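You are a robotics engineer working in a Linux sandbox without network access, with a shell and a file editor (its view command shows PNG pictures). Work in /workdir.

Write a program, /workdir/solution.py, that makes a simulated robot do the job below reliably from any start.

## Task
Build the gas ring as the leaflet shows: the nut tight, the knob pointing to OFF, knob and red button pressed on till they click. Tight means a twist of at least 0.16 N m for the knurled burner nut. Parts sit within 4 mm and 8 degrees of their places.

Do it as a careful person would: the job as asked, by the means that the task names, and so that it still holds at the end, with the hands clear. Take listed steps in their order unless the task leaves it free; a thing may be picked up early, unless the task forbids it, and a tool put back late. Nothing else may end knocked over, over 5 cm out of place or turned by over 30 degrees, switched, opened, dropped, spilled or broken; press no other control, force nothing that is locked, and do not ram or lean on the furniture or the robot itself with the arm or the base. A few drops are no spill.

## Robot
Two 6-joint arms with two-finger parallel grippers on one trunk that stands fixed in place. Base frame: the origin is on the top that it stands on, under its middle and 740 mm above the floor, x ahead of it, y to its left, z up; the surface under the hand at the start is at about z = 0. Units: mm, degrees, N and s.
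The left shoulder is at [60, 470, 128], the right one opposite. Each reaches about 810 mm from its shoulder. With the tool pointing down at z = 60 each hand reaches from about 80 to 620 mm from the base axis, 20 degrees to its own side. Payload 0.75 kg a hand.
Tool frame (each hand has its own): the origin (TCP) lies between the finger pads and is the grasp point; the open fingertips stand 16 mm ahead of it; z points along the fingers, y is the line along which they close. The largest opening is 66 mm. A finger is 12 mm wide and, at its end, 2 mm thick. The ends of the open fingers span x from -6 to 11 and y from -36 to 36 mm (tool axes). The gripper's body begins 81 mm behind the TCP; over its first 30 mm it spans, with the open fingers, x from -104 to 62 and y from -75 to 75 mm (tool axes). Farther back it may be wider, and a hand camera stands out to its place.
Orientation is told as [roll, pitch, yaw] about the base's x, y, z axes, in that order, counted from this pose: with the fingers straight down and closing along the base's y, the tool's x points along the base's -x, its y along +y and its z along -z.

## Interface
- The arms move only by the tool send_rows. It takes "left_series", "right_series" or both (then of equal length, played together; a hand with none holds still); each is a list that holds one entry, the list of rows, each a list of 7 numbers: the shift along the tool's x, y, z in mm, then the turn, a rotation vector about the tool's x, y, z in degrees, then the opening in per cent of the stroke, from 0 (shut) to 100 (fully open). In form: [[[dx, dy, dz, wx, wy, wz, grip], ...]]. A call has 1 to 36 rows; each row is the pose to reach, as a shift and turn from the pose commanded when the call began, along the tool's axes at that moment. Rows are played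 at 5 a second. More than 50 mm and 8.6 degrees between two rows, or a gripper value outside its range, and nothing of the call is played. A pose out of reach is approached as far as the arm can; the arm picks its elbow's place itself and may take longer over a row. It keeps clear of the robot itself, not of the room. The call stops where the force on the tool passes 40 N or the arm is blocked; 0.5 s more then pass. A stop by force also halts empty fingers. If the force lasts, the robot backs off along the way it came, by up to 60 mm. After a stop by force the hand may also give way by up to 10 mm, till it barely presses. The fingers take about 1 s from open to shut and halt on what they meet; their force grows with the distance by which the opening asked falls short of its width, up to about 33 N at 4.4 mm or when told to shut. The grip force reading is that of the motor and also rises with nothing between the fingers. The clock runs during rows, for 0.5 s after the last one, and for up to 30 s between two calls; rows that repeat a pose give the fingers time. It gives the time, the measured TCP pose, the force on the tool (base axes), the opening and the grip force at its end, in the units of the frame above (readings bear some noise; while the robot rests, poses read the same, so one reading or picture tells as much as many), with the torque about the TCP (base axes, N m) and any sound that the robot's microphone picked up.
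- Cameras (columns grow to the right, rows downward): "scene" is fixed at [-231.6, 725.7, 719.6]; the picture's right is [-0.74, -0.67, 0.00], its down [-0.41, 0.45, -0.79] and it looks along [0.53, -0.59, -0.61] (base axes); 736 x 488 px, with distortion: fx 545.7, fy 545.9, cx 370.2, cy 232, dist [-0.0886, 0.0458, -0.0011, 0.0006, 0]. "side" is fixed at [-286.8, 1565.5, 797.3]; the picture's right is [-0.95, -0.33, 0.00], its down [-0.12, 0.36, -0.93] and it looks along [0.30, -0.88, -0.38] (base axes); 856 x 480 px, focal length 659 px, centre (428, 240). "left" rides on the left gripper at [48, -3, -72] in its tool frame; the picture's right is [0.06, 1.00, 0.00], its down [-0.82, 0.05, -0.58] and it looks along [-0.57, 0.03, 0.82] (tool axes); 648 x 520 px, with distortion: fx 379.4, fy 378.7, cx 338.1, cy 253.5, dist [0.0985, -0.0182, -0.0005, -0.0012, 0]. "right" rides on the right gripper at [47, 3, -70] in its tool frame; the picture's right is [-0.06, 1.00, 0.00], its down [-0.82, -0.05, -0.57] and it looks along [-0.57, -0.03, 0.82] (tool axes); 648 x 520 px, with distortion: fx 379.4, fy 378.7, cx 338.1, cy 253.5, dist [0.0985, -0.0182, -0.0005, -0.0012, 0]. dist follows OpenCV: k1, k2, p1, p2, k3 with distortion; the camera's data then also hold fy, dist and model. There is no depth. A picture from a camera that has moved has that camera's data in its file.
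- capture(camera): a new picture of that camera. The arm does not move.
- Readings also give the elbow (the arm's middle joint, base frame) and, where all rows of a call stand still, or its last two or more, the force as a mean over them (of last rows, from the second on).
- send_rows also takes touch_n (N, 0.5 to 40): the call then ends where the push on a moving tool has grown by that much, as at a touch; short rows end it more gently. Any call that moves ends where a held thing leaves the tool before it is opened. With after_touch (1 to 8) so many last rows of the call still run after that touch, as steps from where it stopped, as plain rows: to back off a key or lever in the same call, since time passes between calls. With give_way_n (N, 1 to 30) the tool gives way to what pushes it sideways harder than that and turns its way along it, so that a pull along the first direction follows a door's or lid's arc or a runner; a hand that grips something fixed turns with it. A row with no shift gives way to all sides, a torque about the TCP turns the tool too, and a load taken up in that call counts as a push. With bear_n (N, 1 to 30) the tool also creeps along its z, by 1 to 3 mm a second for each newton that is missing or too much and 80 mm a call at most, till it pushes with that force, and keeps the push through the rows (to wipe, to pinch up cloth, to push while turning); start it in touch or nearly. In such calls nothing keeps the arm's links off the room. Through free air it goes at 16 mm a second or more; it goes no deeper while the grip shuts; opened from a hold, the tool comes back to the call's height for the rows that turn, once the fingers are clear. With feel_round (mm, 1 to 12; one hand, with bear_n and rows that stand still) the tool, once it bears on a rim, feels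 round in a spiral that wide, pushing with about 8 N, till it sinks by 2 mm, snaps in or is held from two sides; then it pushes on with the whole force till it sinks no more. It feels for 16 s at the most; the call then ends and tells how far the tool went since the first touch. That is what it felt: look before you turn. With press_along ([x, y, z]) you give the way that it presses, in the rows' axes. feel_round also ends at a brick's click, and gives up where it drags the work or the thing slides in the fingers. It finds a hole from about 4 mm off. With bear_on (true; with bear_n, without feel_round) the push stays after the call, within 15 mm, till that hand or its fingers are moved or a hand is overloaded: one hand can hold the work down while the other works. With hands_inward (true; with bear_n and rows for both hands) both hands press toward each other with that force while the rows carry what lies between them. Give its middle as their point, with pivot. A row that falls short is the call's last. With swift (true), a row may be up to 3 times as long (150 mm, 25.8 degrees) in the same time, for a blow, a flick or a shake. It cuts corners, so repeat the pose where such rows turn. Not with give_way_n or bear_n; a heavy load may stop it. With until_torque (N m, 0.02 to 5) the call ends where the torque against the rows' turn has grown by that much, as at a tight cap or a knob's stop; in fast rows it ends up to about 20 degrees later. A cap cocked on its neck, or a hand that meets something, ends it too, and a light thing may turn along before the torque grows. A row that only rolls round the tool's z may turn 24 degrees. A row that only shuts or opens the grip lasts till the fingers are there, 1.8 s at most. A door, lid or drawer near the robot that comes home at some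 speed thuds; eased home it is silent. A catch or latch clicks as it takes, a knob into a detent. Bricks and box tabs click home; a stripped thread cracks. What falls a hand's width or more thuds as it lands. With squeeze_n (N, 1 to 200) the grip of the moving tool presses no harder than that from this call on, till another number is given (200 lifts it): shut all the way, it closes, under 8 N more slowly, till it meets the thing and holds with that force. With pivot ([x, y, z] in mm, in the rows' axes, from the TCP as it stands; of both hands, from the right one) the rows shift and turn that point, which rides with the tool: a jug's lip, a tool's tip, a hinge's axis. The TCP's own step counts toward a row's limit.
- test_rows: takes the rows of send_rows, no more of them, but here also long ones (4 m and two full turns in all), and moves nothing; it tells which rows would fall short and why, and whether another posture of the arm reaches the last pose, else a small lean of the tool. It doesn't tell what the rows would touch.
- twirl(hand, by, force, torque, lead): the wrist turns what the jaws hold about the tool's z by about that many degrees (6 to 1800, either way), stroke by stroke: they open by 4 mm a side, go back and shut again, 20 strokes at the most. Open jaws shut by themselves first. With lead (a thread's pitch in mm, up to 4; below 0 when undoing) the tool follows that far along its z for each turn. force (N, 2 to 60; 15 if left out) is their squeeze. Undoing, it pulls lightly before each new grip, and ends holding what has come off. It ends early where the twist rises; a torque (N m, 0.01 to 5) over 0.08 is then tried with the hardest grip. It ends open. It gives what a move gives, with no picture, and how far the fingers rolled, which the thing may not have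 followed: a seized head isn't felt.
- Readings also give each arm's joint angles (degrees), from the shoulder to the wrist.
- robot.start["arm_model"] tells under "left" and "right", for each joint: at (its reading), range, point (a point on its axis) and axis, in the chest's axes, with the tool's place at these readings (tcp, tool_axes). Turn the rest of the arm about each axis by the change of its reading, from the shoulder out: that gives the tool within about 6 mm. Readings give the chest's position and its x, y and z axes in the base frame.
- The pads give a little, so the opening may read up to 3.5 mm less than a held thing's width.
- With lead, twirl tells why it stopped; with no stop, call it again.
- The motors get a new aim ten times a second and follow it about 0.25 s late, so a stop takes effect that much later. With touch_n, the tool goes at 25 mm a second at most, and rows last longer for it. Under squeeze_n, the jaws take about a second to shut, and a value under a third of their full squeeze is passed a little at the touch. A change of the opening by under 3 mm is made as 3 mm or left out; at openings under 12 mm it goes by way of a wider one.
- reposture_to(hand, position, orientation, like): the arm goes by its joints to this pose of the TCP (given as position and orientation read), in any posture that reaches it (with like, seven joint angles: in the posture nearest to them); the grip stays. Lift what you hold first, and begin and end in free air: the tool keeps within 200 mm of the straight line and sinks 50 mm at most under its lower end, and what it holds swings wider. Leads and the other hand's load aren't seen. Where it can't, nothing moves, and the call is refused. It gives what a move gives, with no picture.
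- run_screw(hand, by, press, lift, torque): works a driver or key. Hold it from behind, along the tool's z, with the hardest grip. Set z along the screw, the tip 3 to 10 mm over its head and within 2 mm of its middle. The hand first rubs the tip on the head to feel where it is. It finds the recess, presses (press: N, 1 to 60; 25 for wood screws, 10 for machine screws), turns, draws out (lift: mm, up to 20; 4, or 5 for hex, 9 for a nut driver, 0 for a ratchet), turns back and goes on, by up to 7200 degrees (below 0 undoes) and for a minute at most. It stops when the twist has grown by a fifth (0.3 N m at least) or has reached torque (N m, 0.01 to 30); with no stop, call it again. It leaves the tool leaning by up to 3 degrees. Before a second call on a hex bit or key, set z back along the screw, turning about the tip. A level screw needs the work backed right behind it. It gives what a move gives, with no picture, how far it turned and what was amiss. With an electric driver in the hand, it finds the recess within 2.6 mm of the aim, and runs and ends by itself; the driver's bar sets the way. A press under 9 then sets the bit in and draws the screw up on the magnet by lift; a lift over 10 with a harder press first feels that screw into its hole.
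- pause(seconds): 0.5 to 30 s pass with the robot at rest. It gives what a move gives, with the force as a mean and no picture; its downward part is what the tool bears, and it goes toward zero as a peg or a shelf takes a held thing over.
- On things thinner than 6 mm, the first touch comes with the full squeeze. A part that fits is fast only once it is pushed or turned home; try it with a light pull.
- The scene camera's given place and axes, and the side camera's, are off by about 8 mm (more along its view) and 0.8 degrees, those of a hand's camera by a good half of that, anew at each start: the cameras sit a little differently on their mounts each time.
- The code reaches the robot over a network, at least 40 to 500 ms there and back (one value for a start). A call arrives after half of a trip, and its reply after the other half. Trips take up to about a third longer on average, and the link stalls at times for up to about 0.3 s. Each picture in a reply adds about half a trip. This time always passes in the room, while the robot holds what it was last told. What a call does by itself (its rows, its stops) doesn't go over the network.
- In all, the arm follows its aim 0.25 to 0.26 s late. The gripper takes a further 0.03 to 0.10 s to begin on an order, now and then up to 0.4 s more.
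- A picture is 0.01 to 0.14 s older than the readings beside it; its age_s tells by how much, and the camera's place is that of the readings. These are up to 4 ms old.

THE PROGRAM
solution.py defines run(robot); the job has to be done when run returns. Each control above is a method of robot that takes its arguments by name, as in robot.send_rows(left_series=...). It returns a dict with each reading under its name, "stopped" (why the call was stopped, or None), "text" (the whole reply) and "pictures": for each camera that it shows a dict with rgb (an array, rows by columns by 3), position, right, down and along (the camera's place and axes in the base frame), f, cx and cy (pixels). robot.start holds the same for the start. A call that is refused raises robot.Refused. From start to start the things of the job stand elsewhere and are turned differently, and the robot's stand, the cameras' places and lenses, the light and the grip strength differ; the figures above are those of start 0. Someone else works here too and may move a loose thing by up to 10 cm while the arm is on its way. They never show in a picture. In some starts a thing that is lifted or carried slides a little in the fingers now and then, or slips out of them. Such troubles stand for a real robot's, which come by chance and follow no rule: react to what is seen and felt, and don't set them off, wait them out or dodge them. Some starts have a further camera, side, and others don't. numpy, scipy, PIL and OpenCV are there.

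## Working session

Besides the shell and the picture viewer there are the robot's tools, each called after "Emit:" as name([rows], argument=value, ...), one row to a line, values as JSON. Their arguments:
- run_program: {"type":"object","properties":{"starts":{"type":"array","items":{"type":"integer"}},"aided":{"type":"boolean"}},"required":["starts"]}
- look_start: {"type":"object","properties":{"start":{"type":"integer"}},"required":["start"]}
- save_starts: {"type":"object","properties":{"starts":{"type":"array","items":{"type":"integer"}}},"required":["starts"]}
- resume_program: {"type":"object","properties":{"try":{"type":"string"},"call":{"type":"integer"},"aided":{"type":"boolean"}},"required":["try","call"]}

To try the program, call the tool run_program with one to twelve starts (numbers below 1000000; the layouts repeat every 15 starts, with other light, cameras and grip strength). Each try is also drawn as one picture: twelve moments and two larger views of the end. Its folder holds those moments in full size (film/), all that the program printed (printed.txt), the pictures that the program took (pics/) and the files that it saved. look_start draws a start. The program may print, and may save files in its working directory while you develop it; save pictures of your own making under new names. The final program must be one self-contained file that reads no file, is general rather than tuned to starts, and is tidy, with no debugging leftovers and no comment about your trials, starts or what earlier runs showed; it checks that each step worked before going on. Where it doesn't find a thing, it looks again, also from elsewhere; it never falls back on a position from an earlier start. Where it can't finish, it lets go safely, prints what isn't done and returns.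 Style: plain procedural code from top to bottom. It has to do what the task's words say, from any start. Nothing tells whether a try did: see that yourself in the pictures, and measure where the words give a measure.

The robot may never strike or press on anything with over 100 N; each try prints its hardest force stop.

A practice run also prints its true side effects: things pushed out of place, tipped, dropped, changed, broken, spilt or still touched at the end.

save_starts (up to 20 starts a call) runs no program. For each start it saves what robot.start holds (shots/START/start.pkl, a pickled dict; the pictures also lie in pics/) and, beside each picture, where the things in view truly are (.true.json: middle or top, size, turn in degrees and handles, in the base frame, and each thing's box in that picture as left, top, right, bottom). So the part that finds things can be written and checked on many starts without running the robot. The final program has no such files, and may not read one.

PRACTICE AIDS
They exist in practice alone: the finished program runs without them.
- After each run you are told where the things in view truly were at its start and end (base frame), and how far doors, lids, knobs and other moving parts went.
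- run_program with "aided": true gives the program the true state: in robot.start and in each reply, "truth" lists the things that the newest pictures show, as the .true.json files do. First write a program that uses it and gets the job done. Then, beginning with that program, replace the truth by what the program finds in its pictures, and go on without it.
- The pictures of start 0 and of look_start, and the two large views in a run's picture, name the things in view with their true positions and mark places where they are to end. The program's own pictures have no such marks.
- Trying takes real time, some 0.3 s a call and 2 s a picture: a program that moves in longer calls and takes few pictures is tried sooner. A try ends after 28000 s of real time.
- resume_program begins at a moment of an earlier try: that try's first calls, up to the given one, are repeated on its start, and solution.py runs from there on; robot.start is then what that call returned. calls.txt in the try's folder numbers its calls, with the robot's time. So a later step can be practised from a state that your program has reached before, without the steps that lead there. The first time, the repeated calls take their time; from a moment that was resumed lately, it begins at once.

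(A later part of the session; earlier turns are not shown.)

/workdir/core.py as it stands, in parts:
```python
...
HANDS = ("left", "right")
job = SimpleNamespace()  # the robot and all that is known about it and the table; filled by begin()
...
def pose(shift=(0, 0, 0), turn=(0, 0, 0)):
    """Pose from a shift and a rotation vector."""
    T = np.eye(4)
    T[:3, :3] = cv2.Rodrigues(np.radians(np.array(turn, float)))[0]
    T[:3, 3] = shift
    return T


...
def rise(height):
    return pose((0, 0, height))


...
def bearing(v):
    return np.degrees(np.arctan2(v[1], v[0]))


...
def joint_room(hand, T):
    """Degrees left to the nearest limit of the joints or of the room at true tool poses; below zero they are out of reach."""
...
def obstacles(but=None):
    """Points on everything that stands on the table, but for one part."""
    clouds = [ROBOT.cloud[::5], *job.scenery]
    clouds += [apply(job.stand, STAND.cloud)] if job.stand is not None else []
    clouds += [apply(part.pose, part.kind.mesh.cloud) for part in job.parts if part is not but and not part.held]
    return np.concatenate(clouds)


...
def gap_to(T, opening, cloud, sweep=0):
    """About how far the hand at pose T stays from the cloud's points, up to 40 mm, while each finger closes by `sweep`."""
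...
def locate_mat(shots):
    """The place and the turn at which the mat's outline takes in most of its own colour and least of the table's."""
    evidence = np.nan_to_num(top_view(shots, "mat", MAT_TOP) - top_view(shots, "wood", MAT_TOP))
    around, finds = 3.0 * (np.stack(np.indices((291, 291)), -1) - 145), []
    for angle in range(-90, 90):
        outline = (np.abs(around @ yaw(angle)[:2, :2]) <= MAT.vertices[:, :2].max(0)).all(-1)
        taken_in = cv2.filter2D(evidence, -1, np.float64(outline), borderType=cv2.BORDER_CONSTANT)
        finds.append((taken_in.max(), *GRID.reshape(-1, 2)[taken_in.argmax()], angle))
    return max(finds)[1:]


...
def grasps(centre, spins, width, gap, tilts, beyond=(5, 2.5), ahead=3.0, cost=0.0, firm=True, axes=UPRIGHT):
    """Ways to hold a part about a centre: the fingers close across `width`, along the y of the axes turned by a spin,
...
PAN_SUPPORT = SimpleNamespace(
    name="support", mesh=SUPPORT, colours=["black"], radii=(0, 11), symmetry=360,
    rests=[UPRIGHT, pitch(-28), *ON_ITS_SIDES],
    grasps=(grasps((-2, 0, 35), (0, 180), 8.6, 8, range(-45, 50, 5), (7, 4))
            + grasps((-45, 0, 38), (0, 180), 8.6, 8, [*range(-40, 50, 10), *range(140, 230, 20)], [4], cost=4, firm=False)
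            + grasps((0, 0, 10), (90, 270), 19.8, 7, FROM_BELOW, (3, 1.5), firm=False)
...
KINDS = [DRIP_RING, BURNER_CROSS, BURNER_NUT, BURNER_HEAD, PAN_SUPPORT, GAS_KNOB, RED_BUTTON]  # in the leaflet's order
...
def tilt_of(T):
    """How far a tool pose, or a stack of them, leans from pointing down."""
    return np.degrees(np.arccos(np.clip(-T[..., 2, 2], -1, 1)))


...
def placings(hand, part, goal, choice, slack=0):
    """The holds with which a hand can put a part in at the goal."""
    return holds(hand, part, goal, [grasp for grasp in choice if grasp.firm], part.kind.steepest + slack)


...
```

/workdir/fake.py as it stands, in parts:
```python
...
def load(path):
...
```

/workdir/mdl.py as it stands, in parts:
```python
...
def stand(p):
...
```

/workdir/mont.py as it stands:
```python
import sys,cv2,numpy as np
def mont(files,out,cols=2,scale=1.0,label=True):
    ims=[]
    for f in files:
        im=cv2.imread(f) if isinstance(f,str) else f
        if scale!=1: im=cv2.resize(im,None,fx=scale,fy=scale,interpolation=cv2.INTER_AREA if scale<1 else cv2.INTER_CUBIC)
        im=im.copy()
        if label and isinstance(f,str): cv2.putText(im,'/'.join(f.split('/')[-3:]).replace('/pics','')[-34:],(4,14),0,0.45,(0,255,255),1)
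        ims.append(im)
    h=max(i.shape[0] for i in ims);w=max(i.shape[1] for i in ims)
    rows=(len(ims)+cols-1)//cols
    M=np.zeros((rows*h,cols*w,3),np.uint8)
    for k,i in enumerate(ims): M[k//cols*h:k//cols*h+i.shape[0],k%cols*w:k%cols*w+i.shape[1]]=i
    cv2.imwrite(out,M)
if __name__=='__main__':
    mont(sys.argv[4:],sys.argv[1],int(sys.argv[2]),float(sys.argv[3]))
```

Emit:
run_program(starts=[72,73,74,75,76,77,78,79,80,81,82,83], aided=false)

```text
start 72: the program ran to its end; ended at 1721 s after 944 calls; force stops 0; side effects: none; picture: runs/040_start72/film.png
truly, at the start (base frame, mm): gas ring stand middle [294.0, 55.0, 48.0], turned -91.0 degrees; steel drip ring middle [343.0, 377.0, 21.0], turned 1.0 degrees; burner cross middle [259.0, -188.0, 18.0], turned 81.0 degrees; burner head middle [198.0, -399.0, 17.0], turned 54.0 degrees; burner head middle [410.0, -373.0, 25.0], turned -104.0 degrees; burner head middle [108.0, -285.0, 17.0], turned 34.0 degrees; burner head middle [355.0, -413.0, 17.0], turned -75.0 degrees; pan support middle [388.0, -160.0, 28.0], turned 0.0 degrees; pan support middle [388.0, -218.0, 29.0], turned 0.0 degrees; pan support middle [388.0, -276.0, 29.0], turned 0.0 degrees; pan support middle [388.0, -334.0, 29.0], turned 0.0 degrees; knurled burner nut middle [239.0, 226.0, 16.0], turned -172.0 degrees; gas knob middle [196.0, 379.0, 21.0], turned -33.0 degrees; igniter button middle [166.0, 291.0, 18.0], turned -104.0 degrees; green parts board middle [307.0, 20.0, 14.0], turned -90.0 degrees; gas ring leaflet middle [580.0, 20.0, 133.0], turned -90.0 degrees
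truly, at the end (base frame, mm): gas ring stand middle [293.0, 55.0, 48.0], turned -91.0 degrees; steel drip ring middle [321.0, 55.0, 70.0], turned 82.0 degrees; burner cross middle [321.0, 55.0, 54.0], turned -1.0 degrees; burner head middle [359.0, 55.0, 69.0], turned -93.0 degrees; burner head middle [282.0, 56.0, 69.0], turned 144.0 degrees; burner head middle [320.0, 18.0, 69.0], turned -84.0 degrees; burner head middle [322.0, 93.0, 69.0], turned -115.0 degrees; pan support middle [385.0, 116.0, 86.0], turned 44.0 degrees; pan support middle [383.0, -10.0, 86.0], turned -46.0 degrees; pan support middle [259.0, 119.0, 86.0], turned 134.0 degrees; pan support middle [256.0, -7.0, 86.0], turned -136.0 degrees; knurled burner nut middle [320.0, 55.0, 72.0], turned 102.0 degrees; gas knob middle [178.0, 58.0, 58.0], turned -90.0 degrees; igniter button middle [177.0, 4.0, 55.0], turned 41.0 degrees
Setback: the head is not seen to sit in its place.
Setback: the support has slipped out of the fingers.
The gas ring is built.

start 73: the program ran to its end; ended at 2031 s after 1079 calls; force stops 0; side effects: none; picture: runs/040_start73/film.png
truly, at the start (base frame, mm): gas ring stand middle [253.0, 36.0, 48.0], turned -93.0 degrees; steel drip ring middle [342.0, 285.0, 21.0], turned -90.0 degrees; burner cross middle [191.0, -177.0, 18.0], turned 145.0 degrees; burner head middle [146.0, -292.0, 17.0], turned -131.0 degrees; burner head middle [459.0, -405.0, 17.0], turned 44.0 degrees; burner head middle [228.0, -401.0, 17.0], turned 60.0 degrees; burner head middle [297.0, -185.0, 25.0], turned -141.0 degrees; pan support middle [388.0, -160.0, 28.0], turned 0.0 degrees; pan support middle [388.0, -218.0, 29.0], turned 0.0 degrees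; pan support middle [388.0, -276.0, 29.0], turned 0.0 degrees; pan support middle [388.0, -334.0, 29.0], turned 0.0 degrees; knurled burner nut middle [187.0, 219.0, 16.0], turned 3.0 degrees; gas knob middle [188.0, 397.0, 21.0], turned -6.0 degrees; igniter button middle [191.0, 263.0, 18.0], turned 172.0 degrees; green parts board middle [307.0, 20.0, 14.0], turned -90.0 degrees; gas ring leaflet middle [575.0, -6.0, 133.0], turned -89.0 degrees
truly, at the end (base frame, mm): gas ring stand middle [253.0, 36.0, 48.0], turned -93.0 degrees; steel drip ring middle [281.0, 35.0, 70.0], turned -118.0 degrees; burner cross middle [280.0, 35.0, 54.0], turned 0.0 degrees; burner head middle [318.0, 34.0, 69.0], turned 0.0 degrees; burner head middle [280.0, 73.0, 69.0], turned 39.0 degrees; burner head middle [280.0, -2.0, 69.0], turned 129.0 degrees; burner head middle [242.0, 36.0, 69.0], turned -33.0 degrees; pan support middle [346.0, 96.0, 86.0], turned 42.0 degrees; pan support middle [341.0, -31.0, 86.0], turned -48.0 degrees; pan support middle [220.0, 101.0, 86.0], turned 132.0 degrees; pan support middle [214.0, -25.0, 86.0], turned -138.0 degrees; knurled burner nut middle [280.0, 35.0, 72.0], turned 4.0 degrees; gas knob middle [138.0, 42.0, 58.0], turned -92.0 degrees; igniter button middle [136.0, -12.0, 55.0], turned -33.0 degrees
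Setback: the nut is not where it was.
Setback: the head has slipped out of the fingers.
Setback: the knob cannot be passed to the right hand.
The gas ring is built.

start 74: the program ran to its end; ended at 1485 s after 912 calls; force stops 0; side effects: none; picture: runs/040_start74/film.png
truly, at the start (base frame, mm): gas ring stand middle [302.0, 20.0, 48.0], turned -90.0 degrees; steel drip ring middle [342.0, 285.0, 21.0], turned -90.0 degrees; burner cross middle [269.0, -174.0, 18.0], turned 91.0 degrees; burner head middle [106.0, -318.0, 17.0], turned -5.0 degrees; burner head middle [464.0, -401.0, 17.0], turned 170.0 degrees; burner head middle [198.0, -298.0, 25.0], turned 57.0 degrees; burner head middle [347.0, -438.0, 17.0], turned -102.0 degrees; pan support middle [388.0, -160.0, 28.0], turned 0.0 degrees; pan support middle [388.0, -218.0, 29.0], turned 0.0 degrees; pan support middle [388.0, -276.0, 29.0], turned 0.0 degrees; pan support middle [388.0, -334.0, 29.0], turned 0.0 degrees; knurled burner nut middle [201.0, 237.0, 16.0], turned -109.0 degrees; gas knob middle [56.0, 304.0, 13.0], turned 15.0 degrees; igniter button middle [205.0, 292.0, 18.0], turned -143.0 degrees
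truly, at the end (base frame, mm): gas ring stand middle [302.0, 20.0, 48.0], turned -90.0 degrees; steel drip ring middle [330.0, 19.0, 70.0], turned -9.0 degrees; burner cross middle [330.0, 20.0, 54.0], turned 90.0 degrees; burner head middle [291.0, 21.0, 69.0], turned 107.0 degrees; burner head middle [368.0, 21.0, 69.0], turned 41.0 degrees; burner head middle [330.0, -18.0, 69.0], turned 155.0 degrees; burner head middle [329.0, 59.0, 69.0], turned 98.0 degrees; pan support middle [393.0, 83.0, 86.0], turned 45.0 degrees; pan support middle [392.0, -44.0, 86.0], turned -45.0 degrees; pan support middle [266.0, 83.0, 86.0], turned 135.0 degrees; pan support middle [266.0, -43.0, 86.0], turned -135.0 degrees; knurled burner nut middle [329.0, 20.0, 72.0], turned 36.0 degrees; gas knob middle [187.0, 20.0, 58.0], turned -91.0 degrees; igniter button middle [187.0, -34.0, 55.0], turned -138.0 degrees
Setback: the head is not where it was.
The gas ring is built.

start 75: the program ran to its end; ended at 1594 s after 887 calls; force stops 0; side effects: none; picture: runs/040_start75/film.png
truly, at the start (base frame, mm): gas ring stand middle [305.0, 4.0, 48.0], turned -91.0 degrees; steel drip ring middle [342.0, 285.0, 21.0], turned -90.0 degrees; burner cross middle [267.0, -185.0, 18.0], turned 179.0 degrees; burner head middle [184.0, -319.0, 25.0], turned 142.0 degrees; burner head middle [207.0, -422.0, 17.0], turned -15.0 degrees; burner head middle [126.0, -330.0, 17.0], turned 145.0 degrees; burner head middle [454.0, -409.0, 17.0], turned -158.0 degrees; pan support middle [388.0, -160.0, 28.0], turned 0.0 degrees; pan support middle [388.0, -218.0, 29.0], turned 0.0 degrees; pan support middle [388.0, -276.0, 29.0], turned 0.0 degrees; pan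 support middle [388.0, -334.0, 29.0], turned 0.0 degrees; knurled burner nut middle [180.0, 240.0, 16.0], turned 83.0 degrees; gas knob middle [44.0, 308.0, 13.0], turned -43.0 degrees; igniter button middle [189.0, 282.0, 18.0], turned -90.0 degrees
truly, at the end (base frame, mm): gas ring stand middle [305.0, 4.0, 48.0], turned -91.0 degrees; steel drip ring middle [333.0, 5.0, 70.0], turned -11.0 degrees; burner cross middle [332.0, 3.0, 54.0], turned 92.0 degrees; burner head middle [333.0, -35.0, 69.0], turned -123.0 degrees; burner head middle [332.0, 41.0, 69.0], turned -115.0 degrees; burner head middle [294.0, 2.0, 69.0], turned -86.0 degrees; burner head middle [370.0, 5.0, 69.0], turned 97.0 degrees; pan support middle [396.0, 65.0, 86.0], turned 44.0 degrees; pan support middle [394.0, -61.0, 86.0], turned -46.0 degrees; pan support middle [270.0, 68.0, 86.0], turned 134.0 degrees; pan support middle [267.0, -58.0, 86.0], turned -136.0 degrees; knurled burner nut middle [332.0, 3.0, 72.0], turned 66.0 degrees; gas knob middle [190.0, 6.0, 58.0], turned -94.0 degrees; igniter button middle [189.0, -47.0, 55.0], turned 50.0 degrees
The gas ring is built.

start 76: the program ran to its end; ended at 1616 s after 980 calls; force stops 0; side effects: none; picture: runs/040_start76/film.png
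truly, at the start (base frame, mm): gas ring stand middle [318.0, 31.0, 48.0], turned -87.0 degrees; steel drip ring middle [342.0, 285.0, 21.0], turned -90.0 degrees; burner cross middle [232.0, -175.0, 18.0], turned -90.0 degrees; burner head middle [158.0, -303.0, 25.0], turned -57.0 degrees; burner head middle [308.0, -341.0, 25.0], turned -84.0 degrees; burner head middle [231.0, -401.0, 17.0], turned 16.0 degrees; burner head middle [515.0, -264.0, 17.0], turned -90.0 degrees; pan support middle [388.0, -160.0, 28.0], turned 0.0 degrees; pan support middle [388.0, -218.0, 29.0], turned 0.0 degrees; pan support middle [388.0, -276.0, 29.0], turned 0.0 degrees; pan support middle [388.0, -334.0, 29.0], turned 0.0 degrees; knurled burner nut middle [159.0, 226.0, 16.0], turned 7.0 degrees; gas knob middle [274.0, 459.0, 13.0], turned -147.0 degrees; igniter button middle [215.0, 239.0, 18.0], turned -66.0 degrees; green parts board middle [307.0, 20.0, 14.0], turned -90.0 degrees; gas ring leaflet middle [581.0, 36.0, 133.0], turned -91.0 degrees
truly, at the end (base frame, mm): gas ring stand middle [318.0, 32.0, 48.0], turned -87.0 degrees; steel drip ring middle [345.0, 33.0, 70.0], turned -7.0 degrees; burner cross middle [345.0, 33.0, 54.0], turned -173.0 degrees; burner head middle [341.0, 71.0, 69.0], turned -119.0 degrees; burner head middle [350.0, -4.0, 69.0], turned -58.0 degrees; burner head middle [383.0, 38.0, 69.0], turned -80.0 degrees; burner head middle [307.0, 29.0, 69.0], turned -176.0 degrees; pan support middle [405.0, 99.0, 86.0], turned 48.0 degrees; pan support middle [294.0, -201.0, 16.0], turned -1.0 degrees; pan support middle [286.0, -34.0, 86.0], turned -132.0 degrees; pan support middle [278.0, 92.0, 86.0], turned 138.0 degrees; knurled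 burner nut middle [345.0, 33.0, 72.0], turned 50.0 degrees; gas knob middle [274.0, 459.0, 13.0], turned -147.0 degrees; igniter button middle [215.0, 239.0, 18.0], turned -66.0 degrees
Setback: the support cannot be passed to the left hand.
Setback: the support cannot be passed to the left hand.
Setback: the support cannot be passed to the left hand.
Setback: the support cannot be passed to the left hand.
Setback: the support cannot be passed to the left hand.
Setback: the support cannot be passed to the left hand.
Setback: the support cannot be passed to the left hand.
Setback: the support cannot be passed to the left hand.
Stopped: the support could not be fitted.
Not done: support, knob, button.

start 77: the program ran to its end; ended at 1546 s after 865 calls; force stops 0; side effects: none; picture: runs/040_start77/film.png
truly, at the start (base frame, mm): gas ring stand middle [302.0, 20.0, 48.0], turned -90.0 degrees; steel drip ring middle [342.0, 285.0, 21.0], turned -90.0 degrees; burner cross middle [177.0, -168.0, 18.0], turned 68.0 degrees; burner head middle [191.0, -400.0, 17.0], turned -58.0 degrees; burner head middle [262.0, -275.0, 25.0], turned -90.0 degrees; burner head middle [147.0, -286.0, 17.0], turned -8.0 degrees; burner head middle [446.0, -403.0, 17.0], turned -122.0 degrees; pan support middle [388.0, -160.0, 28.0], turned 0.0 degrees; pan support middle [388.0, -218.0, 29.0], turned 0.0 degrees; pan support middle [388.0, -276.0, 29.0], turned 0.0 degrees; pan support middle [388.0, -334.0, 29.0], turned 0.0 degrees; knurled burner nut middle [172.0, 189.0, 16.0], turned 87.0 degrees; gas knob middle [81.0, 304.0, 13.0], turned -20.0 degrees; igniter button middle [189.0, 282.0, 18.0], turned -90.0 degrees; green parts board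 middle [307.0, 20.0, 14.0], turned -90.0 degrees; gas ring leaflet middle [577.0, 26.0, 133.0], turned -91.0 degrees
truly, at the end (base frame, mm): gas ring stand middle [302.0, 20.0, 48.0], turned -90.0 degrees; steel drip ring middle [330.0, 20.0, 70.0], turned -10.0 degrees; burner cross middle [330.0, 20.0, 54.0], turned 1.0 degrees; burner head middle [329.0, 58.0, 69.0], turned 175.0 degrees; burner head middle [331.0, -18.0, 69.0], turned -156.0 degrees; burner head middle [292.0, 20.0, 69.0], turned 162.0 degrees; burner head middle [367.0, 21.0, 69.0], turned 92.0 degrees; pan support middle [266.0, 83.0, 86.0], turned 135.0 degrees; pan support middle [266.0, -43.0, 86.0], turned -135.0 degrees; pan support middle [392.0, 84.0, 86.0], turned 45.0 degrees; pan support middle [393.0, -43.0, 86.0], turned -45.0 degrees; knurled burner nut middle [329.0, 20.0, 72.0], turned 107.0 degrees; gas knob middle [187.0, 20.0, 58.0], turned -90.0 degrees; igniter button middle [187.0, -33.0, 55.0], turned -91.0 degrees
The gas ring is built.

start 78: the program ran to its end; ended at 1656 s after 1006 calls; force stops 0; side effects: none; picture: runs/040_start78/film.png
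truly, at the start (base frame, mm): gas ring stand middle [302.0, 20.0, 48.0], turned -90.0 degrees; steel drip ring middle [309.0, 362.0, 21.0], turned -93.0 degrees; burner cross middle [243.0, -192.0, 18.0], turned 114.0 degrees; burner head middle [242.0, -300.0, 25.0], turned 0.0 degrees; burner head middle [196.0, -422.0, 17.0], turned 41.0 degrees; burner head middle [111.0, -298.0, 17.0], turned 42.0 degrees; burner head middle [295.0, -416.0, 17.0], turned 126.0 degrees; pan support middle [388.0, -160.0, 28.0], turned 0.0 degrees; pan support middle [388.0, -218.0, 29.0], turned 0.0 degrees; pan support middle [388.0, -276.0, 29.0], turned 0.0 degrees; pan support middle [388.0, -334.0, 29.0], turned 0.0 degrees; knurled burner nut middle [228.0, 198.0, 16.0], turned 85.0 degrees; gas knob middle [47.0, 295.0, 13.0], turned -145.0 degrees; igniter button middle [146.0, 171.0, 10.0], turned -58.0 degrees; green parts board middle [307.0, 20.0, 14.0], turned -90.0 degrees
truly, at the end (base frame, mm): gas ring stand middle [301.0, 20.0, 48.0], turned -90.0 degrees; steel drip ring middle [330.0, 21.0, 70.0], turned -20.0 degrees; burner cross middle [329.0, 21.0, 54.0], turned 91.0 degrees; burner head middle [330.0, -17.0, 69.0], turned 90.0 degrees; burner head middle [366.0, 22.0, 69.0], turned 170.0 degrees; burner head middle [291.0, 20.0, 69.0], turned 156.0 degrees; burner head middle [328.0, 59.0, 69.0], turned 128.0 degrees; pan support middle [392.0, 84.0, 86.0], turned 45.0 degrees; pan support middle [392.0, -43.0, 86.0], turned -45.0 degrees; pan support middle [265.0, -42.0, 86.0], turned -135.0 degrees; pan support middle [266.0, 84.0, 86.0], turned 135.0 degrees; knurled burner nut middle [329.0, 20.0, 72.0], turned -92.0 degrees; gas knob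 middle [187.0, 20.0, 58.0], turned -90.0 degrees; igniter button middle [187.0, -33.0, 55.0], turned 112.0 degrees
Setback: the nut has slipped out of the fingers.
Setback: the head is not where it was.
The gas ring is built.

start 79: the program ran to its end; ended at 1401 s after 854 calls; force stops 0; side effects: none; picture: runs/040_start79/film.png
truly, at the start (base frame, mm): gas ring stand middle [302.0, 20.0, 48.0], turned -90.0 degrees; steel drip ring middle [341.0, 375.0, 21.0], turned -90.0 degrees; burner cross middle [232.0, -175.0, 18.0], turned -90.0 degrees; burner head middle [115.0, -328.0, 17.0], turned 111.0 degrees; burner head middle [288.0, -424.0, 17.0], turned -97.0 degrees; burner head middle [164.0, -270.0, 25.0], turned -99.0 degrees; burner head middle [298.0, -290.0, 25.0], turned 13.0 degrees; pan support middle [388.0, -160.0, 28.0], turned 0.0 degrees; pan support middle [388.0, -218.0, 29.0], turned 0.0 degrees; pan support middle [388.0, -276.0, 29.0], turned 0.0 degrees; pan support middle [388.0, -334.0, 29.0], turned 0.0 degrees; knurled burner nut middle [163.0, 280.0, 16.0], turned -84.0 degrees; gas knob middle [11.0, 305.0, 13.0], turned -125.0 degrees; igniter button middle [165.0, 170.0, 18.0], turned -35.0 degrees
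truly, at the end (base frame, mm): gas ring stand middle [302.0, 20.0, 48.0], turned -90.0 degrees; steel drip ring middle [330.0, 21.0, 70.0], turned -10.0 degrees; burner cross middle [329.0, 20.0, 54.0], turned 179.0 degrees; burner head middle [328.0, -17.0, 69.0], turned 146.0 degrees; burner head middle [330.0, 58.0, 69.0], turned -148.0 degrees; burner head middle [291.0, 21.0, 69.0], turned 40.0 degrees; burner head middle [367.0, 19.0, 69.0], turned -76.0 degrees; pan support middle [393.0, 83.0, 86.0], turned 45.0 degrees; pan support middle [266.0, -44.0, 86.0], turned -135.0 degrees; pan support middle [266.0, 83.0, 86.0], turned 135.0 degrees; pan support middle [392.0, -43.0, 86.0], turned -45.0 degrees; knurled burner nut middle [329.0, 20.0, 72.0], turned -64.0 degrees; gas knob middle [187.0, 20.0, 58.0], turned -91.0 degrees; igniter button middle [187.0, -34.0, 55.0], turned -102.0 degrees
The gas ring is built.

start 80: the program ran to its end; ended at 1602 s after 991 calls; force stops 0; side effects: none; picture: runs/040_start80/film.png
truly, at the start (base frame, mm): gas ring stand middle [302.0, 20.0, 48.0], turned -90.0 degrees; steel drip ring middle [342.0, 285.0, 21.0], turned -90.0 degrees; burner cross middle [348.0, -425.0, 14.0], turned 166.0 degrees; burner head middle [238.0, -262.0, 25.0], turned 124.0 degrees; burner head middle [134.0, -157.0, 15.0], turned 91.0 degrees; burner head middle [115.0, -323.0, 17.0], turned 147.0 degrees; burner head middle [236.0, -190.0, 25.0], turned -94.0 degrees; pan support middle [388.0, -160.0, 28.0], turned 0.0 degrees; pan support middle [388.0, -218.0, 29.0], turned 0.0 degrees; pan support middle [388.0, -276.0, 29.0], turned 0.0 degrees; pan support middle [388.0, -334.0, 29.0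], turned 0.0 degrees; knurled burner nut middle [197.0, 268.0, 16.0], turned 151.0 degrees; gas knob middle [206.0, 458.0, 13.0], turned -159.0 degrees; igniter button middle [299.0, 151.0, 18.0], turned 103.0 degrees; green parts board middle [307.0, 20.0, 14.0], turned -90.0 degrees; gas ring leaflet middle [570.0, -8.0, 133.0], turned -90.0 degrees
truly, at the end (base frame, mm): gas ring stand middle [302.0, 20.0, 48.0], turned -90.0 degrees; steel drip ring middle [329.0, 19.0, 70.0], turned -10.0 degrees; burner cross middle [329.0, 20.0, 54.0], turned -86.0 degrees; burner head middle [332.0, -18.0, 69.0], turned 40.0 degrees; burner head middle [326.0, 58.0, 69.0], turned -123.0 degrees; burner head middle [292.0, 18.0, 69.0], turned -95.0 degrees; burner head middle [367.0, 23.0, 69.0], turned -9.0 degrees; pan support middle [392.0, -43.0, 86.0], turned -45.0 degrees; pan support middle [266.0, -43.0, 86.0], turned -135.0 degrees; pan support middle [392.0, 84.0, 86.0], turned 45.0 degrees; pan support middle [266.0, 83.0, 86.0], turned 135.0 degrees; knurled burner nut middle [329.0, 20.0, 72.0], turned -33.0 degrees; gas knob middle [187.0, 20.0, 58.0], turned -90.0 degrees; igniter button middle [187.0, -33.0, 55.0], turned 107.0 degrees
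Setback: the knob cannot be passed to the right hand.
The gas ring is built.

start 81: the program ran to its end; ended at 1789 s after 1007 calls; force stops 0; side effects: none; picture: runs/040_start81/film.png
truly, at the start (base frame, mm): gas ring stand middle [302.0, 20.0, 48.0], turned -90.0 degrees; steel drip ring middle [342.0, 285.0, 21.0], turned -90.0 degrees; burner cross middle [232.0, -175.0, 18.0], turned -90.0 degrees; burner head middle [91.0, -258.0, 17.0], turned 32.0 degrees; burner head middle [286.0, -280.0, 25.0], turned -159.0 degrees; burner head middle [181.0, -432.0, 15.0], turned -92.0 degrees; burner head middle [319.0, -401.0, 17.0], turned 33.0 degrees; pan support middle [388.0, -160.0, 28.0], turned 0.0 degrees; pan support middle [388.0, -218.0, 29.0], turned 0.0 degrees; pan support middle [388.0, -276.0, 29.0], turned 0.0 degrees; pan support middle [388.0, -334.0, 29.0], turned 0.0 degrees; knurled burner nut middle [151.0, 249.0, 13.0], turned -50.0 degrees; gas knob middle [174.0, 326.0, 21.0], turned -145.0 degrees; igniter button middle [97.0, 147.0, 10.0], turned -150.0 degrees; green parts board middle [307.0, 20.0, 14.0], turned -90.0 degrees; gas ring leaflet middle [580.0, 20.0, 133.0], turned -90.0 degrees
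truly, at the end (base frame, mm): gas ring stand middle [302.0, 20.0, 48.0], turned -90.0 degrees; steel drip ring middle [328.0, 19.0, 70.0], turned 15.0 degrees; burner cross middle [329.0, 20.0, 54.0], turned 3.0 degrees; burner head middle [292.0, 18.0, 69.0], turned -122.0 degrees; burner head middle [367.0, 22.0, 69.0], turned 107.0 degrees; burner head middle [332.0, -19.0, 69.0], turned -164.0 degrees; burner head middle [328.0, 58.0, 69.0], turned -52.0 degrees; pan support middle [392.0, -44.0, 86.0], turned -45.0 degrees; pan support middle [266.0, 83.0, 86.0], turned 135.0 degrees; pan support middle [266.0, -43.0, 86.0], turned -135.0 degrees; pan support middle [392.0, 83.0, 86.0], turned 45.0 degrees; knurled burner nut middle [329.0, 20.0, 72.0], turned 138.0 degrees; gas knob middle [187.0, 20.0, 58.0], turned -90.0 degrees; igniter button middle [187.0, -34.0, 55.0], turned 21.0 degrees
Setback: the drip ring has slipped out of the fingers.
Setback: the head has slipped out of the fingers.
Setback: the head cannot be passed to the left hand.
The gas ring is built.

start 82: the program ran to its end; ended at 1486 s after 964 calls; force stops 0; side effects: none; picture: runs/040_start82/film.png
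truly, at the start (base frame, mm): gas ring stand middle [304.0, 41.0, 48.0], turned -96.0 degrees; steel drip ring middle [342.0, 285.0, 21.0], turned -90.0 degrees; burner cross middle [161.0, -174.0, 18.0], turned -100.0 degrees; burner head middle [147.0, -280.0, 17.0], turned -30.0 degrees; burner head middle [468.0, -319.0, 17.0], turned -83.0 degrees; burner head middle [163.0, -333.0, 25.0], turned -96.0 degrees; burner head middle [327.0, -436.0, 17.0], turned -137.0 degrees; pan support middle [388.0, -160.0, 28.0], turned 0.0 degrees; pan support middle [388.0, -218.0, 29.0], turned 0.0 degrees; pan support middle [388.0, -276.0, 29.0], turned 0.0 degrees; pan support middle [388.0, -334.0, 29.0], turned 0.0 degrees; knurled burner nut middle [179.0, 203.0, 16.0], turned 157.0 degrees; gas knob middle [-4.0, 312.0, 13.0], turned 31.0 degrees; igniter button middle [136.0, 249.0, 9.0], turned 89.0 degrees; green parts board middle [307.0, 20.0, 14.0], turned -90.0 degrees; gas ring leaflet middle [577.0, 0.0, 133.0], turned -88.0 degrees
truly, at the end (base frame, mm): gas ring stand middle [304.0, 41.0, 48.0], turned -96.0 degrees; steel drip ring middle [331.0, 37.0, 70.0], turned -6.0 degrees; burner cross middle [331.0, 38.0, 54.0], turned -93.0 degrees; burner head middle [334.0, 76.0, 69.0], turned -127.0 degrees; burner head middle [369.0, 36.0, 69.0], turned 158.0 degrees; burner head middle [329.0, 1.0, 69.0], turned 49.0 degrees; burner head middle [293.0, 39.0, 69.0], turned 33.0 degrees; pan support middle [387.0, -31.0, 86.0], turned -51.0 degrees; pan support middle [261.0, -17.0, 86.0], turned -141.0 degrees; pan support middle [400.0, 94.0, 86.0], turned 39.0 degrees; pan support middle [275.0, 108.0, 86.0], turned 129.0 degrees; knurled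 burner nut middle [331.0, 38.0, 72.0], turned -78.0 degrees; gas knob middle [190.0, 54.0, 58.0], turned -96.0 degrees; igniter button middle [184.0, 1.0, 55.0], turned -66.0 degrees
The gas ring is built.

start 83: the program ran to its end; ended at 1369 s after 874 calls; force stops 0; side effects: none; picture: runs/040_start83/film.png
truly, at the start (base frame, mm): gas ring stand middle [302.0, 20.0, 48.0], turned -90.0 degrees; steel drip ring middle [342.0, 285.0, 21.0], turned -90.0 degrees; burner cross middle [161.0, -197.0, 18.0], turned 48.0 degrees; burner head middle [126.0, -313.0, 17.0], turned -40.0 degrees; burner head middle [291.0, -379.0, 25.0], turned 51.0 degrees; burner head middle [203.0, -360.0, 25.0], turned 160.0 degrees; burner head middle [285.0, -212.0, 25.0], turned -151.0 degrees; pan support middle [388.0, -160.0, 28.0], turned 0.0 degrees; pan support middle [388.0, -218.0, 29.0], turned 0.0 degrees; pan support middle [388.0, -276.0, 29.0], turned 0.0 degrees; pan support middle [388.0, -334.0, 29.0], turned 0.0 degrees; knurled burner nut middle [148.0, 237.0, 13.0], turned 95.0 degrees; gas knob middle [147.0, 295.0, 18.0], turned -126.0 degrees; igniter button middle [197.0, 266.0, 18.0], turned -120.0 degrees; green parts board middle [307.0, 20.0, 14.0], turned -90.0 degrees; gas ring leaflet middle [574.0, 51.0, 133.0], turned -89.0 degrees
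truly, at the end (base frame, mm): gas ring stand middle [302.0, 20.0, 48.0], turned -90.0 degrees; steel drip ring middle [330.0, 20.0, 70.0], turned 46.0 degrees; burner cross middle [329.0, 20.0, 54.0], turned 3.0 degrees; burner head middle [291.0, 19.0, 69.0], turned 26.0 degrees; burner head middle [327.0, 58.0, 69.0], turned 37.0 degrees; burner head middle [331.0, -18.0, 69.0], turned -147.0 degrees; burner head middle [367.0, 22.0, 69.0], turned 137.0 degrees; pan support middle [392.0, 83.0, 86.0], turned 45.0 degrees; pan support middle [392.0, -44.0, 86.0], turned -45.0 degrees; pan support middle [266.0, -44.0, 86.0], turned -135.0 degrees; pan support middle [266.0, 83.0, 86.0], turned 135.0 degrees; knurled burner nut middle [329.0, 20.0, 72.0], turned -71.0 degrees; gas knob middle [187.0, 20.0, 58.0], turned -90.0 degrees; igniter button middle [187.0, -34.0, 55.0], turned -110.0 degrees
The gas ring is built.
```

```bash
cd /workdir; cp solution.py old/solution_040.py; ls runs/040_start76 runs/040_start76/film; ls runs/040_start76/pics | wc -l; cat runs/040_start76/printed.txt | tail -5; wc -l runs/040_start76/calls.txt; sed -n 640,760p runs/040_start76/calls.txt | cut -c1-110
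```

```text
runs/040_start76:
calls.txt
film
film.png
pics
printed.txt
solution.py

runs/040_start76/film:
00_0s.png
01_55s.png
02_88s.png
03_181s.png
04_253s.png
05_395s.png
06_547s.png
07_793s.png
08_930s.png
09_1146s.png
10_1341s.png
11_1616s.png
434
Setback: the support cannot be passed to the left hand.
Setback: the support cannot be passed to the left hand.
Setback: the support cannot be passed to the left hand.
Stopped: the support could not be fitted.
Not done: support, knob, button.
980 runs/040_start76/calls.txt
640 1033.7 s capture
641 1036.5 s send_rows
642 1036.6 s capture
643 1036.8 s capture
644 1039.9 s send_rows
645 1041.7 s send_rows
646 1044.0 s send_rows
647 1044.1 s capture
648 1044.3 s capture
649 1046.7 s send_rows
650 1048.7 s send_rows
651 1050.3 s send_rows
652 1052.2 s send_rows
653 1052.3 s capture
654 1052.6 s capture
655 1053.7 s test_rows
656 1058.0 s send_rows
657 1058.1 s test_rows
658 1062.3 s send_rows
659 1063.2 s send_rows
660 1063.3 s capture
661 1063.6 s test_rows
662 1067.4 s send_rows
663 1067.5 s capture
664 1069.3 s test_rows
665 1073.6 s send_rows
666 1077.9 s send_rows
667 1078.9 s send_rows
668 1079.0 s capture
669 1081.5 s send_rows
670 1082.7 s send_rows
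671 1082.8 s capture
672 1084.9 s send_rows
673 1086.2 s send_rows
674 1087.8 s send_rows
675 1090.0 s send_rows
676 1091.9 s send_rows
677 1092.1 s test_rows
678 1096.3 s send_rows
679 1099.0 s send_rows
680 1099.2 s test_rows
681 1103.5 s send_rows
682 1106.3 s send_rows
683 1106.5 s capture
684 1106.7 s capture
685 1109.2 s send_rows
686 1109.3 s capture
687 1109.7 s capture
688 1112.6 s send_rows
689 1114.2 s send_rows
690 1116.5 s send_rows
691 1116.6 s capture
692 1116.8 s capture
693 1120.1 s send_rows
694 1122.1 s send_rows
695 1123.8 s send_rows
696 1125.6 s send_rows
697 1125.7 s capture
698 1126.0 s capture
699 1127.2 s test_rows
700 1131.4 s send_rows
701 1134.5 s send_rows
702 1134.6 s test_rows
703 1137.6 s send_rows
704 1137.8 s capture
705 1138.0 s test_rows
706 1141.8 s send_rows
707 1142.0 s capture
708 1143.9 s test_rows
709 1145.7 s send_rows
710 1145.8 s capture
711 1148.4 s send_rows
712 1149.6 s send_rows
713 1149.8 s capture
714 1151.6 s send_rows
715 1152.8 s send_rows
716 1154.8 s send_rows
717 1156.9 s send_rows
718 1158.8 s send_rows
719 1161.2 s send_rows
720 1169.5 s test_rows
721 1171.6 s send_rows
722 1174.8 s send_rows
723 1176.7 s send_rows
724 1178.7 s send_rows
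725 1180.4 s send_rows
726 1182.2 s send_rows
727 1182.4 s test_rows
728 1186.2 s send_rows
729 1186.4 s test_rows
730 1190.7 s send_rows
731 1191.8 s send_rows
732 1191.9 s capture
733 1192.1 s test_rows
734 1195.5 s send_rows
735 1195.7 s capture
736 1196.5 s test_rows
737 1200.6 s send_rows
738 1200.7 s test_rows
739 1204.6 s send_rows
740 1204.7 s capture
741 1204.9 s test_rows
742 1208.8 s send_rows
743 1208.9 s capture
744 1210.4 s test_rows
745 1212.3 s send_rows
746 1212.4 s capture
747 1214.8 s send_rows
748 1216.1 s send_rows
749 1216.2 s capture
750 1218.0 s send_rows
751 1219.3 s send_rows
752 1220.7 s send_rows
753 1222.3 s send_rows
754 1224.4 s send_rows
755 1226.9 s send_rows
756 1232.2 s test_rows
757 1233.6 s send_rows
758 1236.9 s send_rows
759 1238.3 s send_rows
760 1240.3 s send_rows
```

View /workdir/runs/040_start76/film.png

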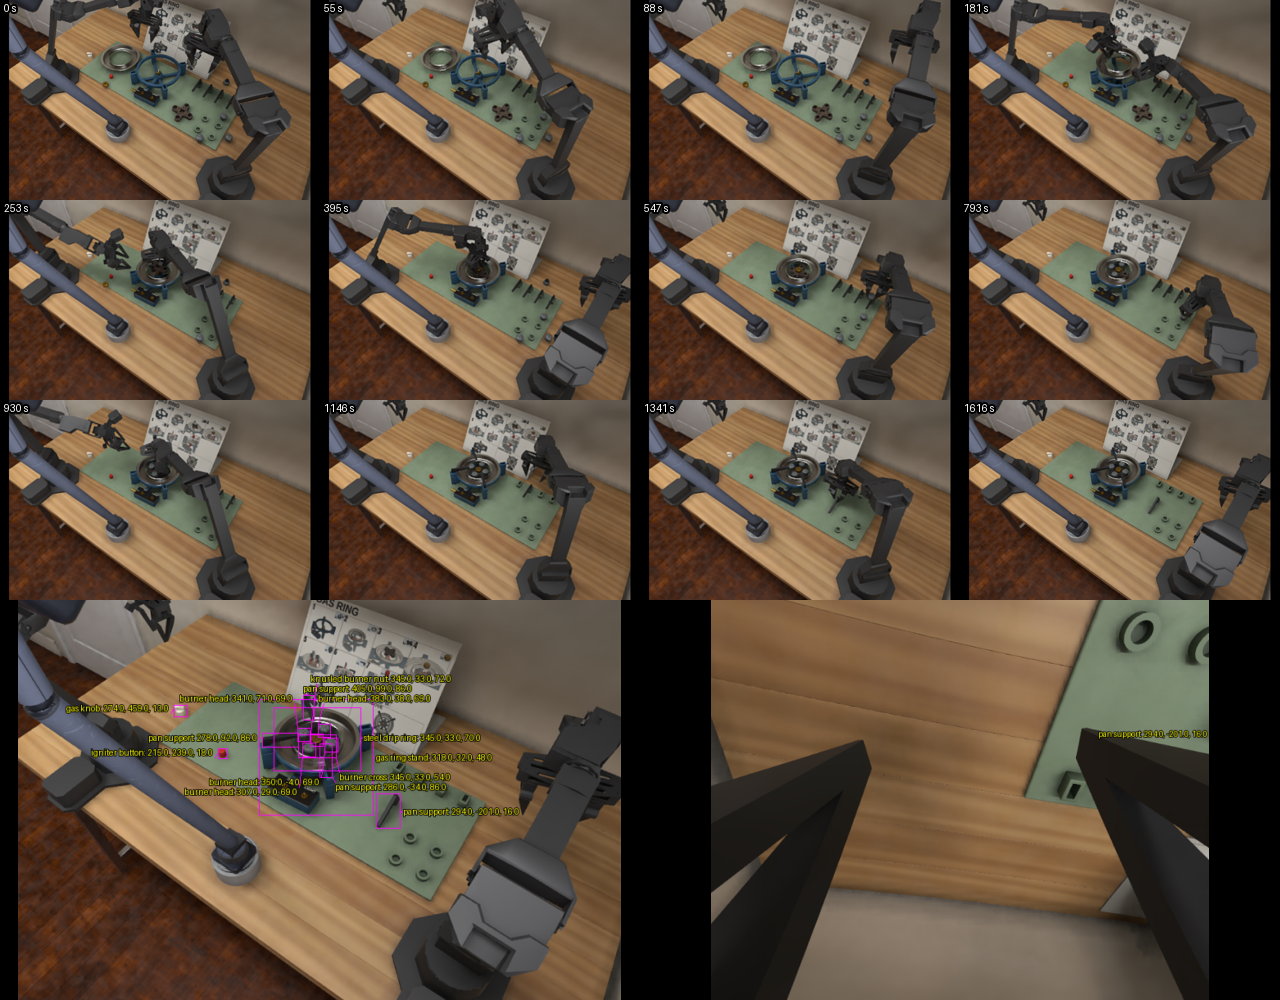

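```bash
cd /workdir && cat off.py | head -40; cat fake.py | head -20; cat > t43.py <<'EOF'
from off import *
core.note=lambda *a,**k:None
def ck(path):
    s=pickle.load(open(f'runs/{path}.pkl','rb'));vars(job).clear();vars(job).update(s);K={k.name:k for k in KINDS}
    job.parts=[SimpleNamespace(**dict(p,kind=K[p['kind']])) for p in s['parts']]
    job.arms={h:SimpleNamespace(**a) for h,a in job.arms.items()}
    for p in job.parts:
        if p.seat is not None: p.seat=[t for t in p.kind.seats if np.allclose(t,p.seat)][0]
if __name__=='__main__':
  for run in ['039_start61','038_start46','039_start62']:
    ck(run+'/ck_10')
    L=job.scenery[-1];print(run,job.stand[:3,3].round(),'leaflet',L.min(0).round(),L.max(0).round(),'wall',job.scenery[0][:,0].min(),[a.offsets.round(1) for a in job.arms.values()])
    part=[p for p in job.parts if p.kind is PAN_SUPPORT and p.seat is None][0]
    goal=job.stand@PAN_SUPPORT.seats[3]
    for hand in HANDS:
        print(hand,[(round(h.cost,1),round(tilt_of(h.pose@h.grasp.pose))) for h in placings(hand,part,goal,PAN_SUPPORT.grasps)][:8])
    for g in PAN_SUPPORT.grasps[:76:2]:
        T=goal@g.pose
        if tilt_of(T)<26: print(round(bearing(T[:3,0])),round(tilt_of(T)*np.sign(T[0,2])),'room',np.array([joint_room('right',X) for X in (T,T@rise(-65),rise(55)@T)]).round(),'gaps',[round(min(gap_to(T@rise(-b),g.opening,c)-b/8 for b in (0,25,65))) for c in (job.scenery[-1],job.scenery[0],obstacles(part))])
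    if run!='039_start61': continue
EOF
OMP_NUM_THREADS=1 python t43.py | sed 's/np.float64//g' | head -60
```

```text
"dev only: offline access to recorded runs"
import pickle,glob,sys,cv2,numpy as np
import core
from core import *
from mont import mont
np.set_printoptions(precision=2,suppress=True,linewidth=220)
def rec(run):
    R=pickle.load(open(sorted(glob.glob(f'/workdir/runs/{run}{"" if "start" in run else "*"}/rec.pkl'))[-1],'rb'));vars(job).clear();vars(job).update(R['state']);return R
def shot(R,i):
    s=R['shots'][i];rgb=cv2.imdecode(s['png'],1)[...,::-1].copy()
    o=SimpleNamespace(hand=s['hand'],lens=s['lens'],joints=s['joints'],width=s['width'],rgb=rgb,n=i,tag=s['tag'],truth=s['truth'],call=s['call'],
        image=cv2.GaussianBlur(rgb,(0,0),0.6),tone=s['tone'],cells=tone_cells(tones_of(rgb)-s['tone']))
    o.cells[o.image.min(2)>225]=-1;o.blocked=finger_mask(o);return o
def canvas(s,box=None,size=None,gain=1.0,mask=False):
    im=np.ascontiguousarray(s.rgb[...,::-1])
    if gain!=1: im=(255*(im/255.)**(1/gain)).astype(np.uint8)
    if mask: cv2.drawContours(im,cv2.findContours(s.blocked.astype(np.uint8),1,1)[0],-1,(255,0,255),1)
    x0,y0,w,h=box or (0,0,648,520);k=(size or w)/w
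    im=cv2.warpAffine(im,np.array([[k,0,(0.5-x0)*k-0.5],[0,k,(0.5-y0)*k-0.5]]),(int(w*k),int(h*k)),flags=cv2.INTER_CUBIC if k>=1 else cv2.INTER_LINEAR)
    cv2.putText(im,f'{s.n} {s.tag}',(3,im.shape[0]-4),0,0.45,(0,255,255),1)
    return SimpleNamespace(im=im,k=k,o=np.array([x0,y0]),s=s)
def around(s,mesh,M,pad=1.25):
    u=np.clip(project(s.lens,apply(M,mesh.vertices)),0,(648,520));c=(u.max(0)+u.min(0))/2;w=max((u.max(0)-u.min(0)).max()*pad,30);return (*(c-w/2),w,w)
def draw(c,mesh,M,col=(0,255,255),screens=(),every=1):
    e=visible_edges(c.s,mesh,M,screens)
    for x,y in ((e.pixels-c.o+0.5)*c.k-0.5)[::every]: cv2.circle(c.im,(int(x*16),int(y*16)),7,col,-1,cv2.LINE_AA,4)
    return c

def save(run,R): R['state']=dict(vars(job));pickle.dump(R,open(glob.glob(f'/workdir/runs/{run}/rec.pkl')[0],'wb'))
def truths(R,last=False):
    T={}
    for n,l in R['truth'].items():
        for c,t in l: T[(n,tuple(t['centre']))]=t
    return list(T.values())
def calvec():
    x=[]
    for a in job.arms.values(): d=inv(a.given_mount)@a.mount;x+=[*a.offsets,*d[:3,3],*turn_of(d)]
    for T in(job.stand,job.mat): x+=[*T[:2,3],bearing(T[:3,0])]
    return np.array(x)
RUNS=[f'009_start{k}' for k in(1,5,7,8,10,14,18,29,42)]
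import time,harness,core,pickle
from core import *
def load(path):
    s=pickle.load(open('/workdir/runs/'+path+'.pkl','rb'))
    class Rb:
        calls=0
        def test_rows(s,**k): return dict(text='')
        def pause(s,**k): return None
    t=core.take_readings;core.take_readings=lambda r:None
    harness.restore(Rb(),path);core.take_readings=t
039_start61 [348.  35.   8.] leaflet [ 492. -170.   -1.] [682. 253. 270.] wall 699.0 [array([ 1.1, -0.2,  0. , -1.5,  0.4, -2.5]), array([-0.1, -0.1,  0.1,  1.1, -1.6, -1.1])]
left [((2.1), 35), ((2.4), 30), ((2.8), 40), ((3.0), 35), ((3.2), 30), ((3.6), 40), ((3.6), 45), ((4.5), 45)]
right []
139 25 room [  4. -15. -15.] gaps [32, 32, 4]
139 20 room [  4. -15. -15.] gaps [32, 32, 4]
139 15 room [  4. -15. -15.] gaps [32, 32, 5]
139 10 room [  4. -15. -15.] gaps [32, 32, 5]
139 5 room [  4. -15. -15.] gaps [32, 32, 6]
139 0 room [  4. -15. -15.] gaps [29, 32, 7]
139 -5 room [  4. -15. -15.] gaps [24, 32, 6]
139 -10 room [  4. -15. -15.] gaps [18, 32, 5]
139 -15 room [  3. -15. -15.] gaps [13, 32, 5]
139 -20 room [  3. -15. -15.] gaps [9, 32, 5]
139 -25 room [  2. -15. -15.] gaps [2, 26, 2]
-41 -25 room [  2. -15. -15.] gaps [26, 32, 5]
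-41 -20 room [  3. -15. -15.] gaps [31, 32, 4]
-41 -15 room [  3. -15. -15.] gaps [32, 32, 5]
-41 -10 room [  4. -15. -15.] gaps [32, 32, 5]
-41 -5 room [  4. -15. -15.] gaps [32, 32, 6]
-41 0 room [  4. -15. -15.] gaps [32, 32, 7]
-41 5 room [  4. -15. -15.] gaps [32, 32, 6]
-41 10 room [  4. -15. -15.] gaps [32, 32, 5]
-41 15 room [  4. -15. -15.] gaps [32, 32, 5]
-41 20 room [  4. -15. -15.] gaps [32, 32, 5]
-41 25 room [  4. -15. -15.] gaps [32, 32, 4]
038_start46 [348.  35.   8.] leaflet [ 492. -167.   -1.] [682. 250. 270.] wall 699.0 [array([ 0.9, -0.4,  0.3, -1.3,  0.4, -2.6]), array([ 0. , -0.3,  0.3,  1. , -1.7, -1.1])]
left [((2.1), 35), ((2.4), 30), ((2.8), 40), ((3.0), 35), ((3.2), 30), ((3.6), 40), ((3.6), 45), ((4.5), 45)]
right []
138 25 room [  4. -15. -15.] gaps [32, 32, 4]
138 20 room [  4. -15. -15.] gaps [32, 32, 4]
138 15 room [  4. -15. -15.] gaps [32, 32, 5]
138 10 room [  4. -15. -15.] gaps [32, 32, 5]
138 5 room [  4. -15. -15.] gaps [32, 32, 6]
138 0 room [  4. -15. -15.] gaps [31, 32, 7]
138 -5 room [  4. -15. -15.] gaps [24, 32, 6]
138 -10 room [  4. -15. -15.] gaps [20, 32, 5]
138 -15 room [  3. -15. -15.] gaps [12, 32, 5]
138 -20 room [  3. -15. -15.] gaps [9, 32, 5]
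138 -25 room [  3. -15. -15.] gaps [3, 26, 3]
-42 -25 room [  3. -15. -15.] gaps [27, 32, 5]
-42 -20 room [  3. -15. -15.] gaps [31, 32, 4]
-42 -15 room [  3. -15. -15.] gaps [32, 32, 5]
-42 -10 room [  4. -15. -15.] gaps [32, 32, 5]
-42 -5 room [  4. -15. -15.] gaps [32, 32, 6]
-42 0 room [  4. -15. -15.] gaps [32, 32, 7]
-42 5 room [  4. -15. -15.] gaps [32, 32, 6]
-42 10 room [  4. -15. -15.] gaps [32, 32, 5]
-42 15 room [  4. -15. -15.] gaps [32, 32, 5]
-42 20 room [  4. -15. -15.] gaps [32, 32, 5]
-42 25 room [  3. -15. -15.] gaps [32, 32, 4]
039_start62 [335.  19.   8.] leaflet [ 492. -185.   -1.] [682. 235. 270.] wall 699.0 [array([-1.5,  0. , -0. ,  3.3, -2.7,  0.2]), array([-1. , -0.2, -0. ,  1.4, -0.1, -1.1])]
left [((2.1), 35), ((2.8), 40), ((3.0), 35), ((3.4), 45), ((3.6), 40), ((3.9), 30), ((4.3), 45), ((4.5), 30)]
right [((2.8), 15), ((2.8), 20), ((2.9), 15), ((2.9), 10), ((2.9), 20), ((3.0), 25), ((3.0), 10), ((3.0), 25)]
135 25 room [21. -1.  8.] gaps [32, 32, 4]
135 20 room [22.  1.  9.] gaps [32, 32, 4]
135 15 room [23.  3.  9.] gaps [32, 32, 5]
135 10 room [24.  5. 10.] gaps [32, 32, 5]
135 5 room [24.  7. 11.] gaps [32, 32, 6]
135 0 room [25.  8. 12.] gaps [32, 32, 7]
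135 -5 room [26.  9. 13.] gaps [32, 32, 6]
```

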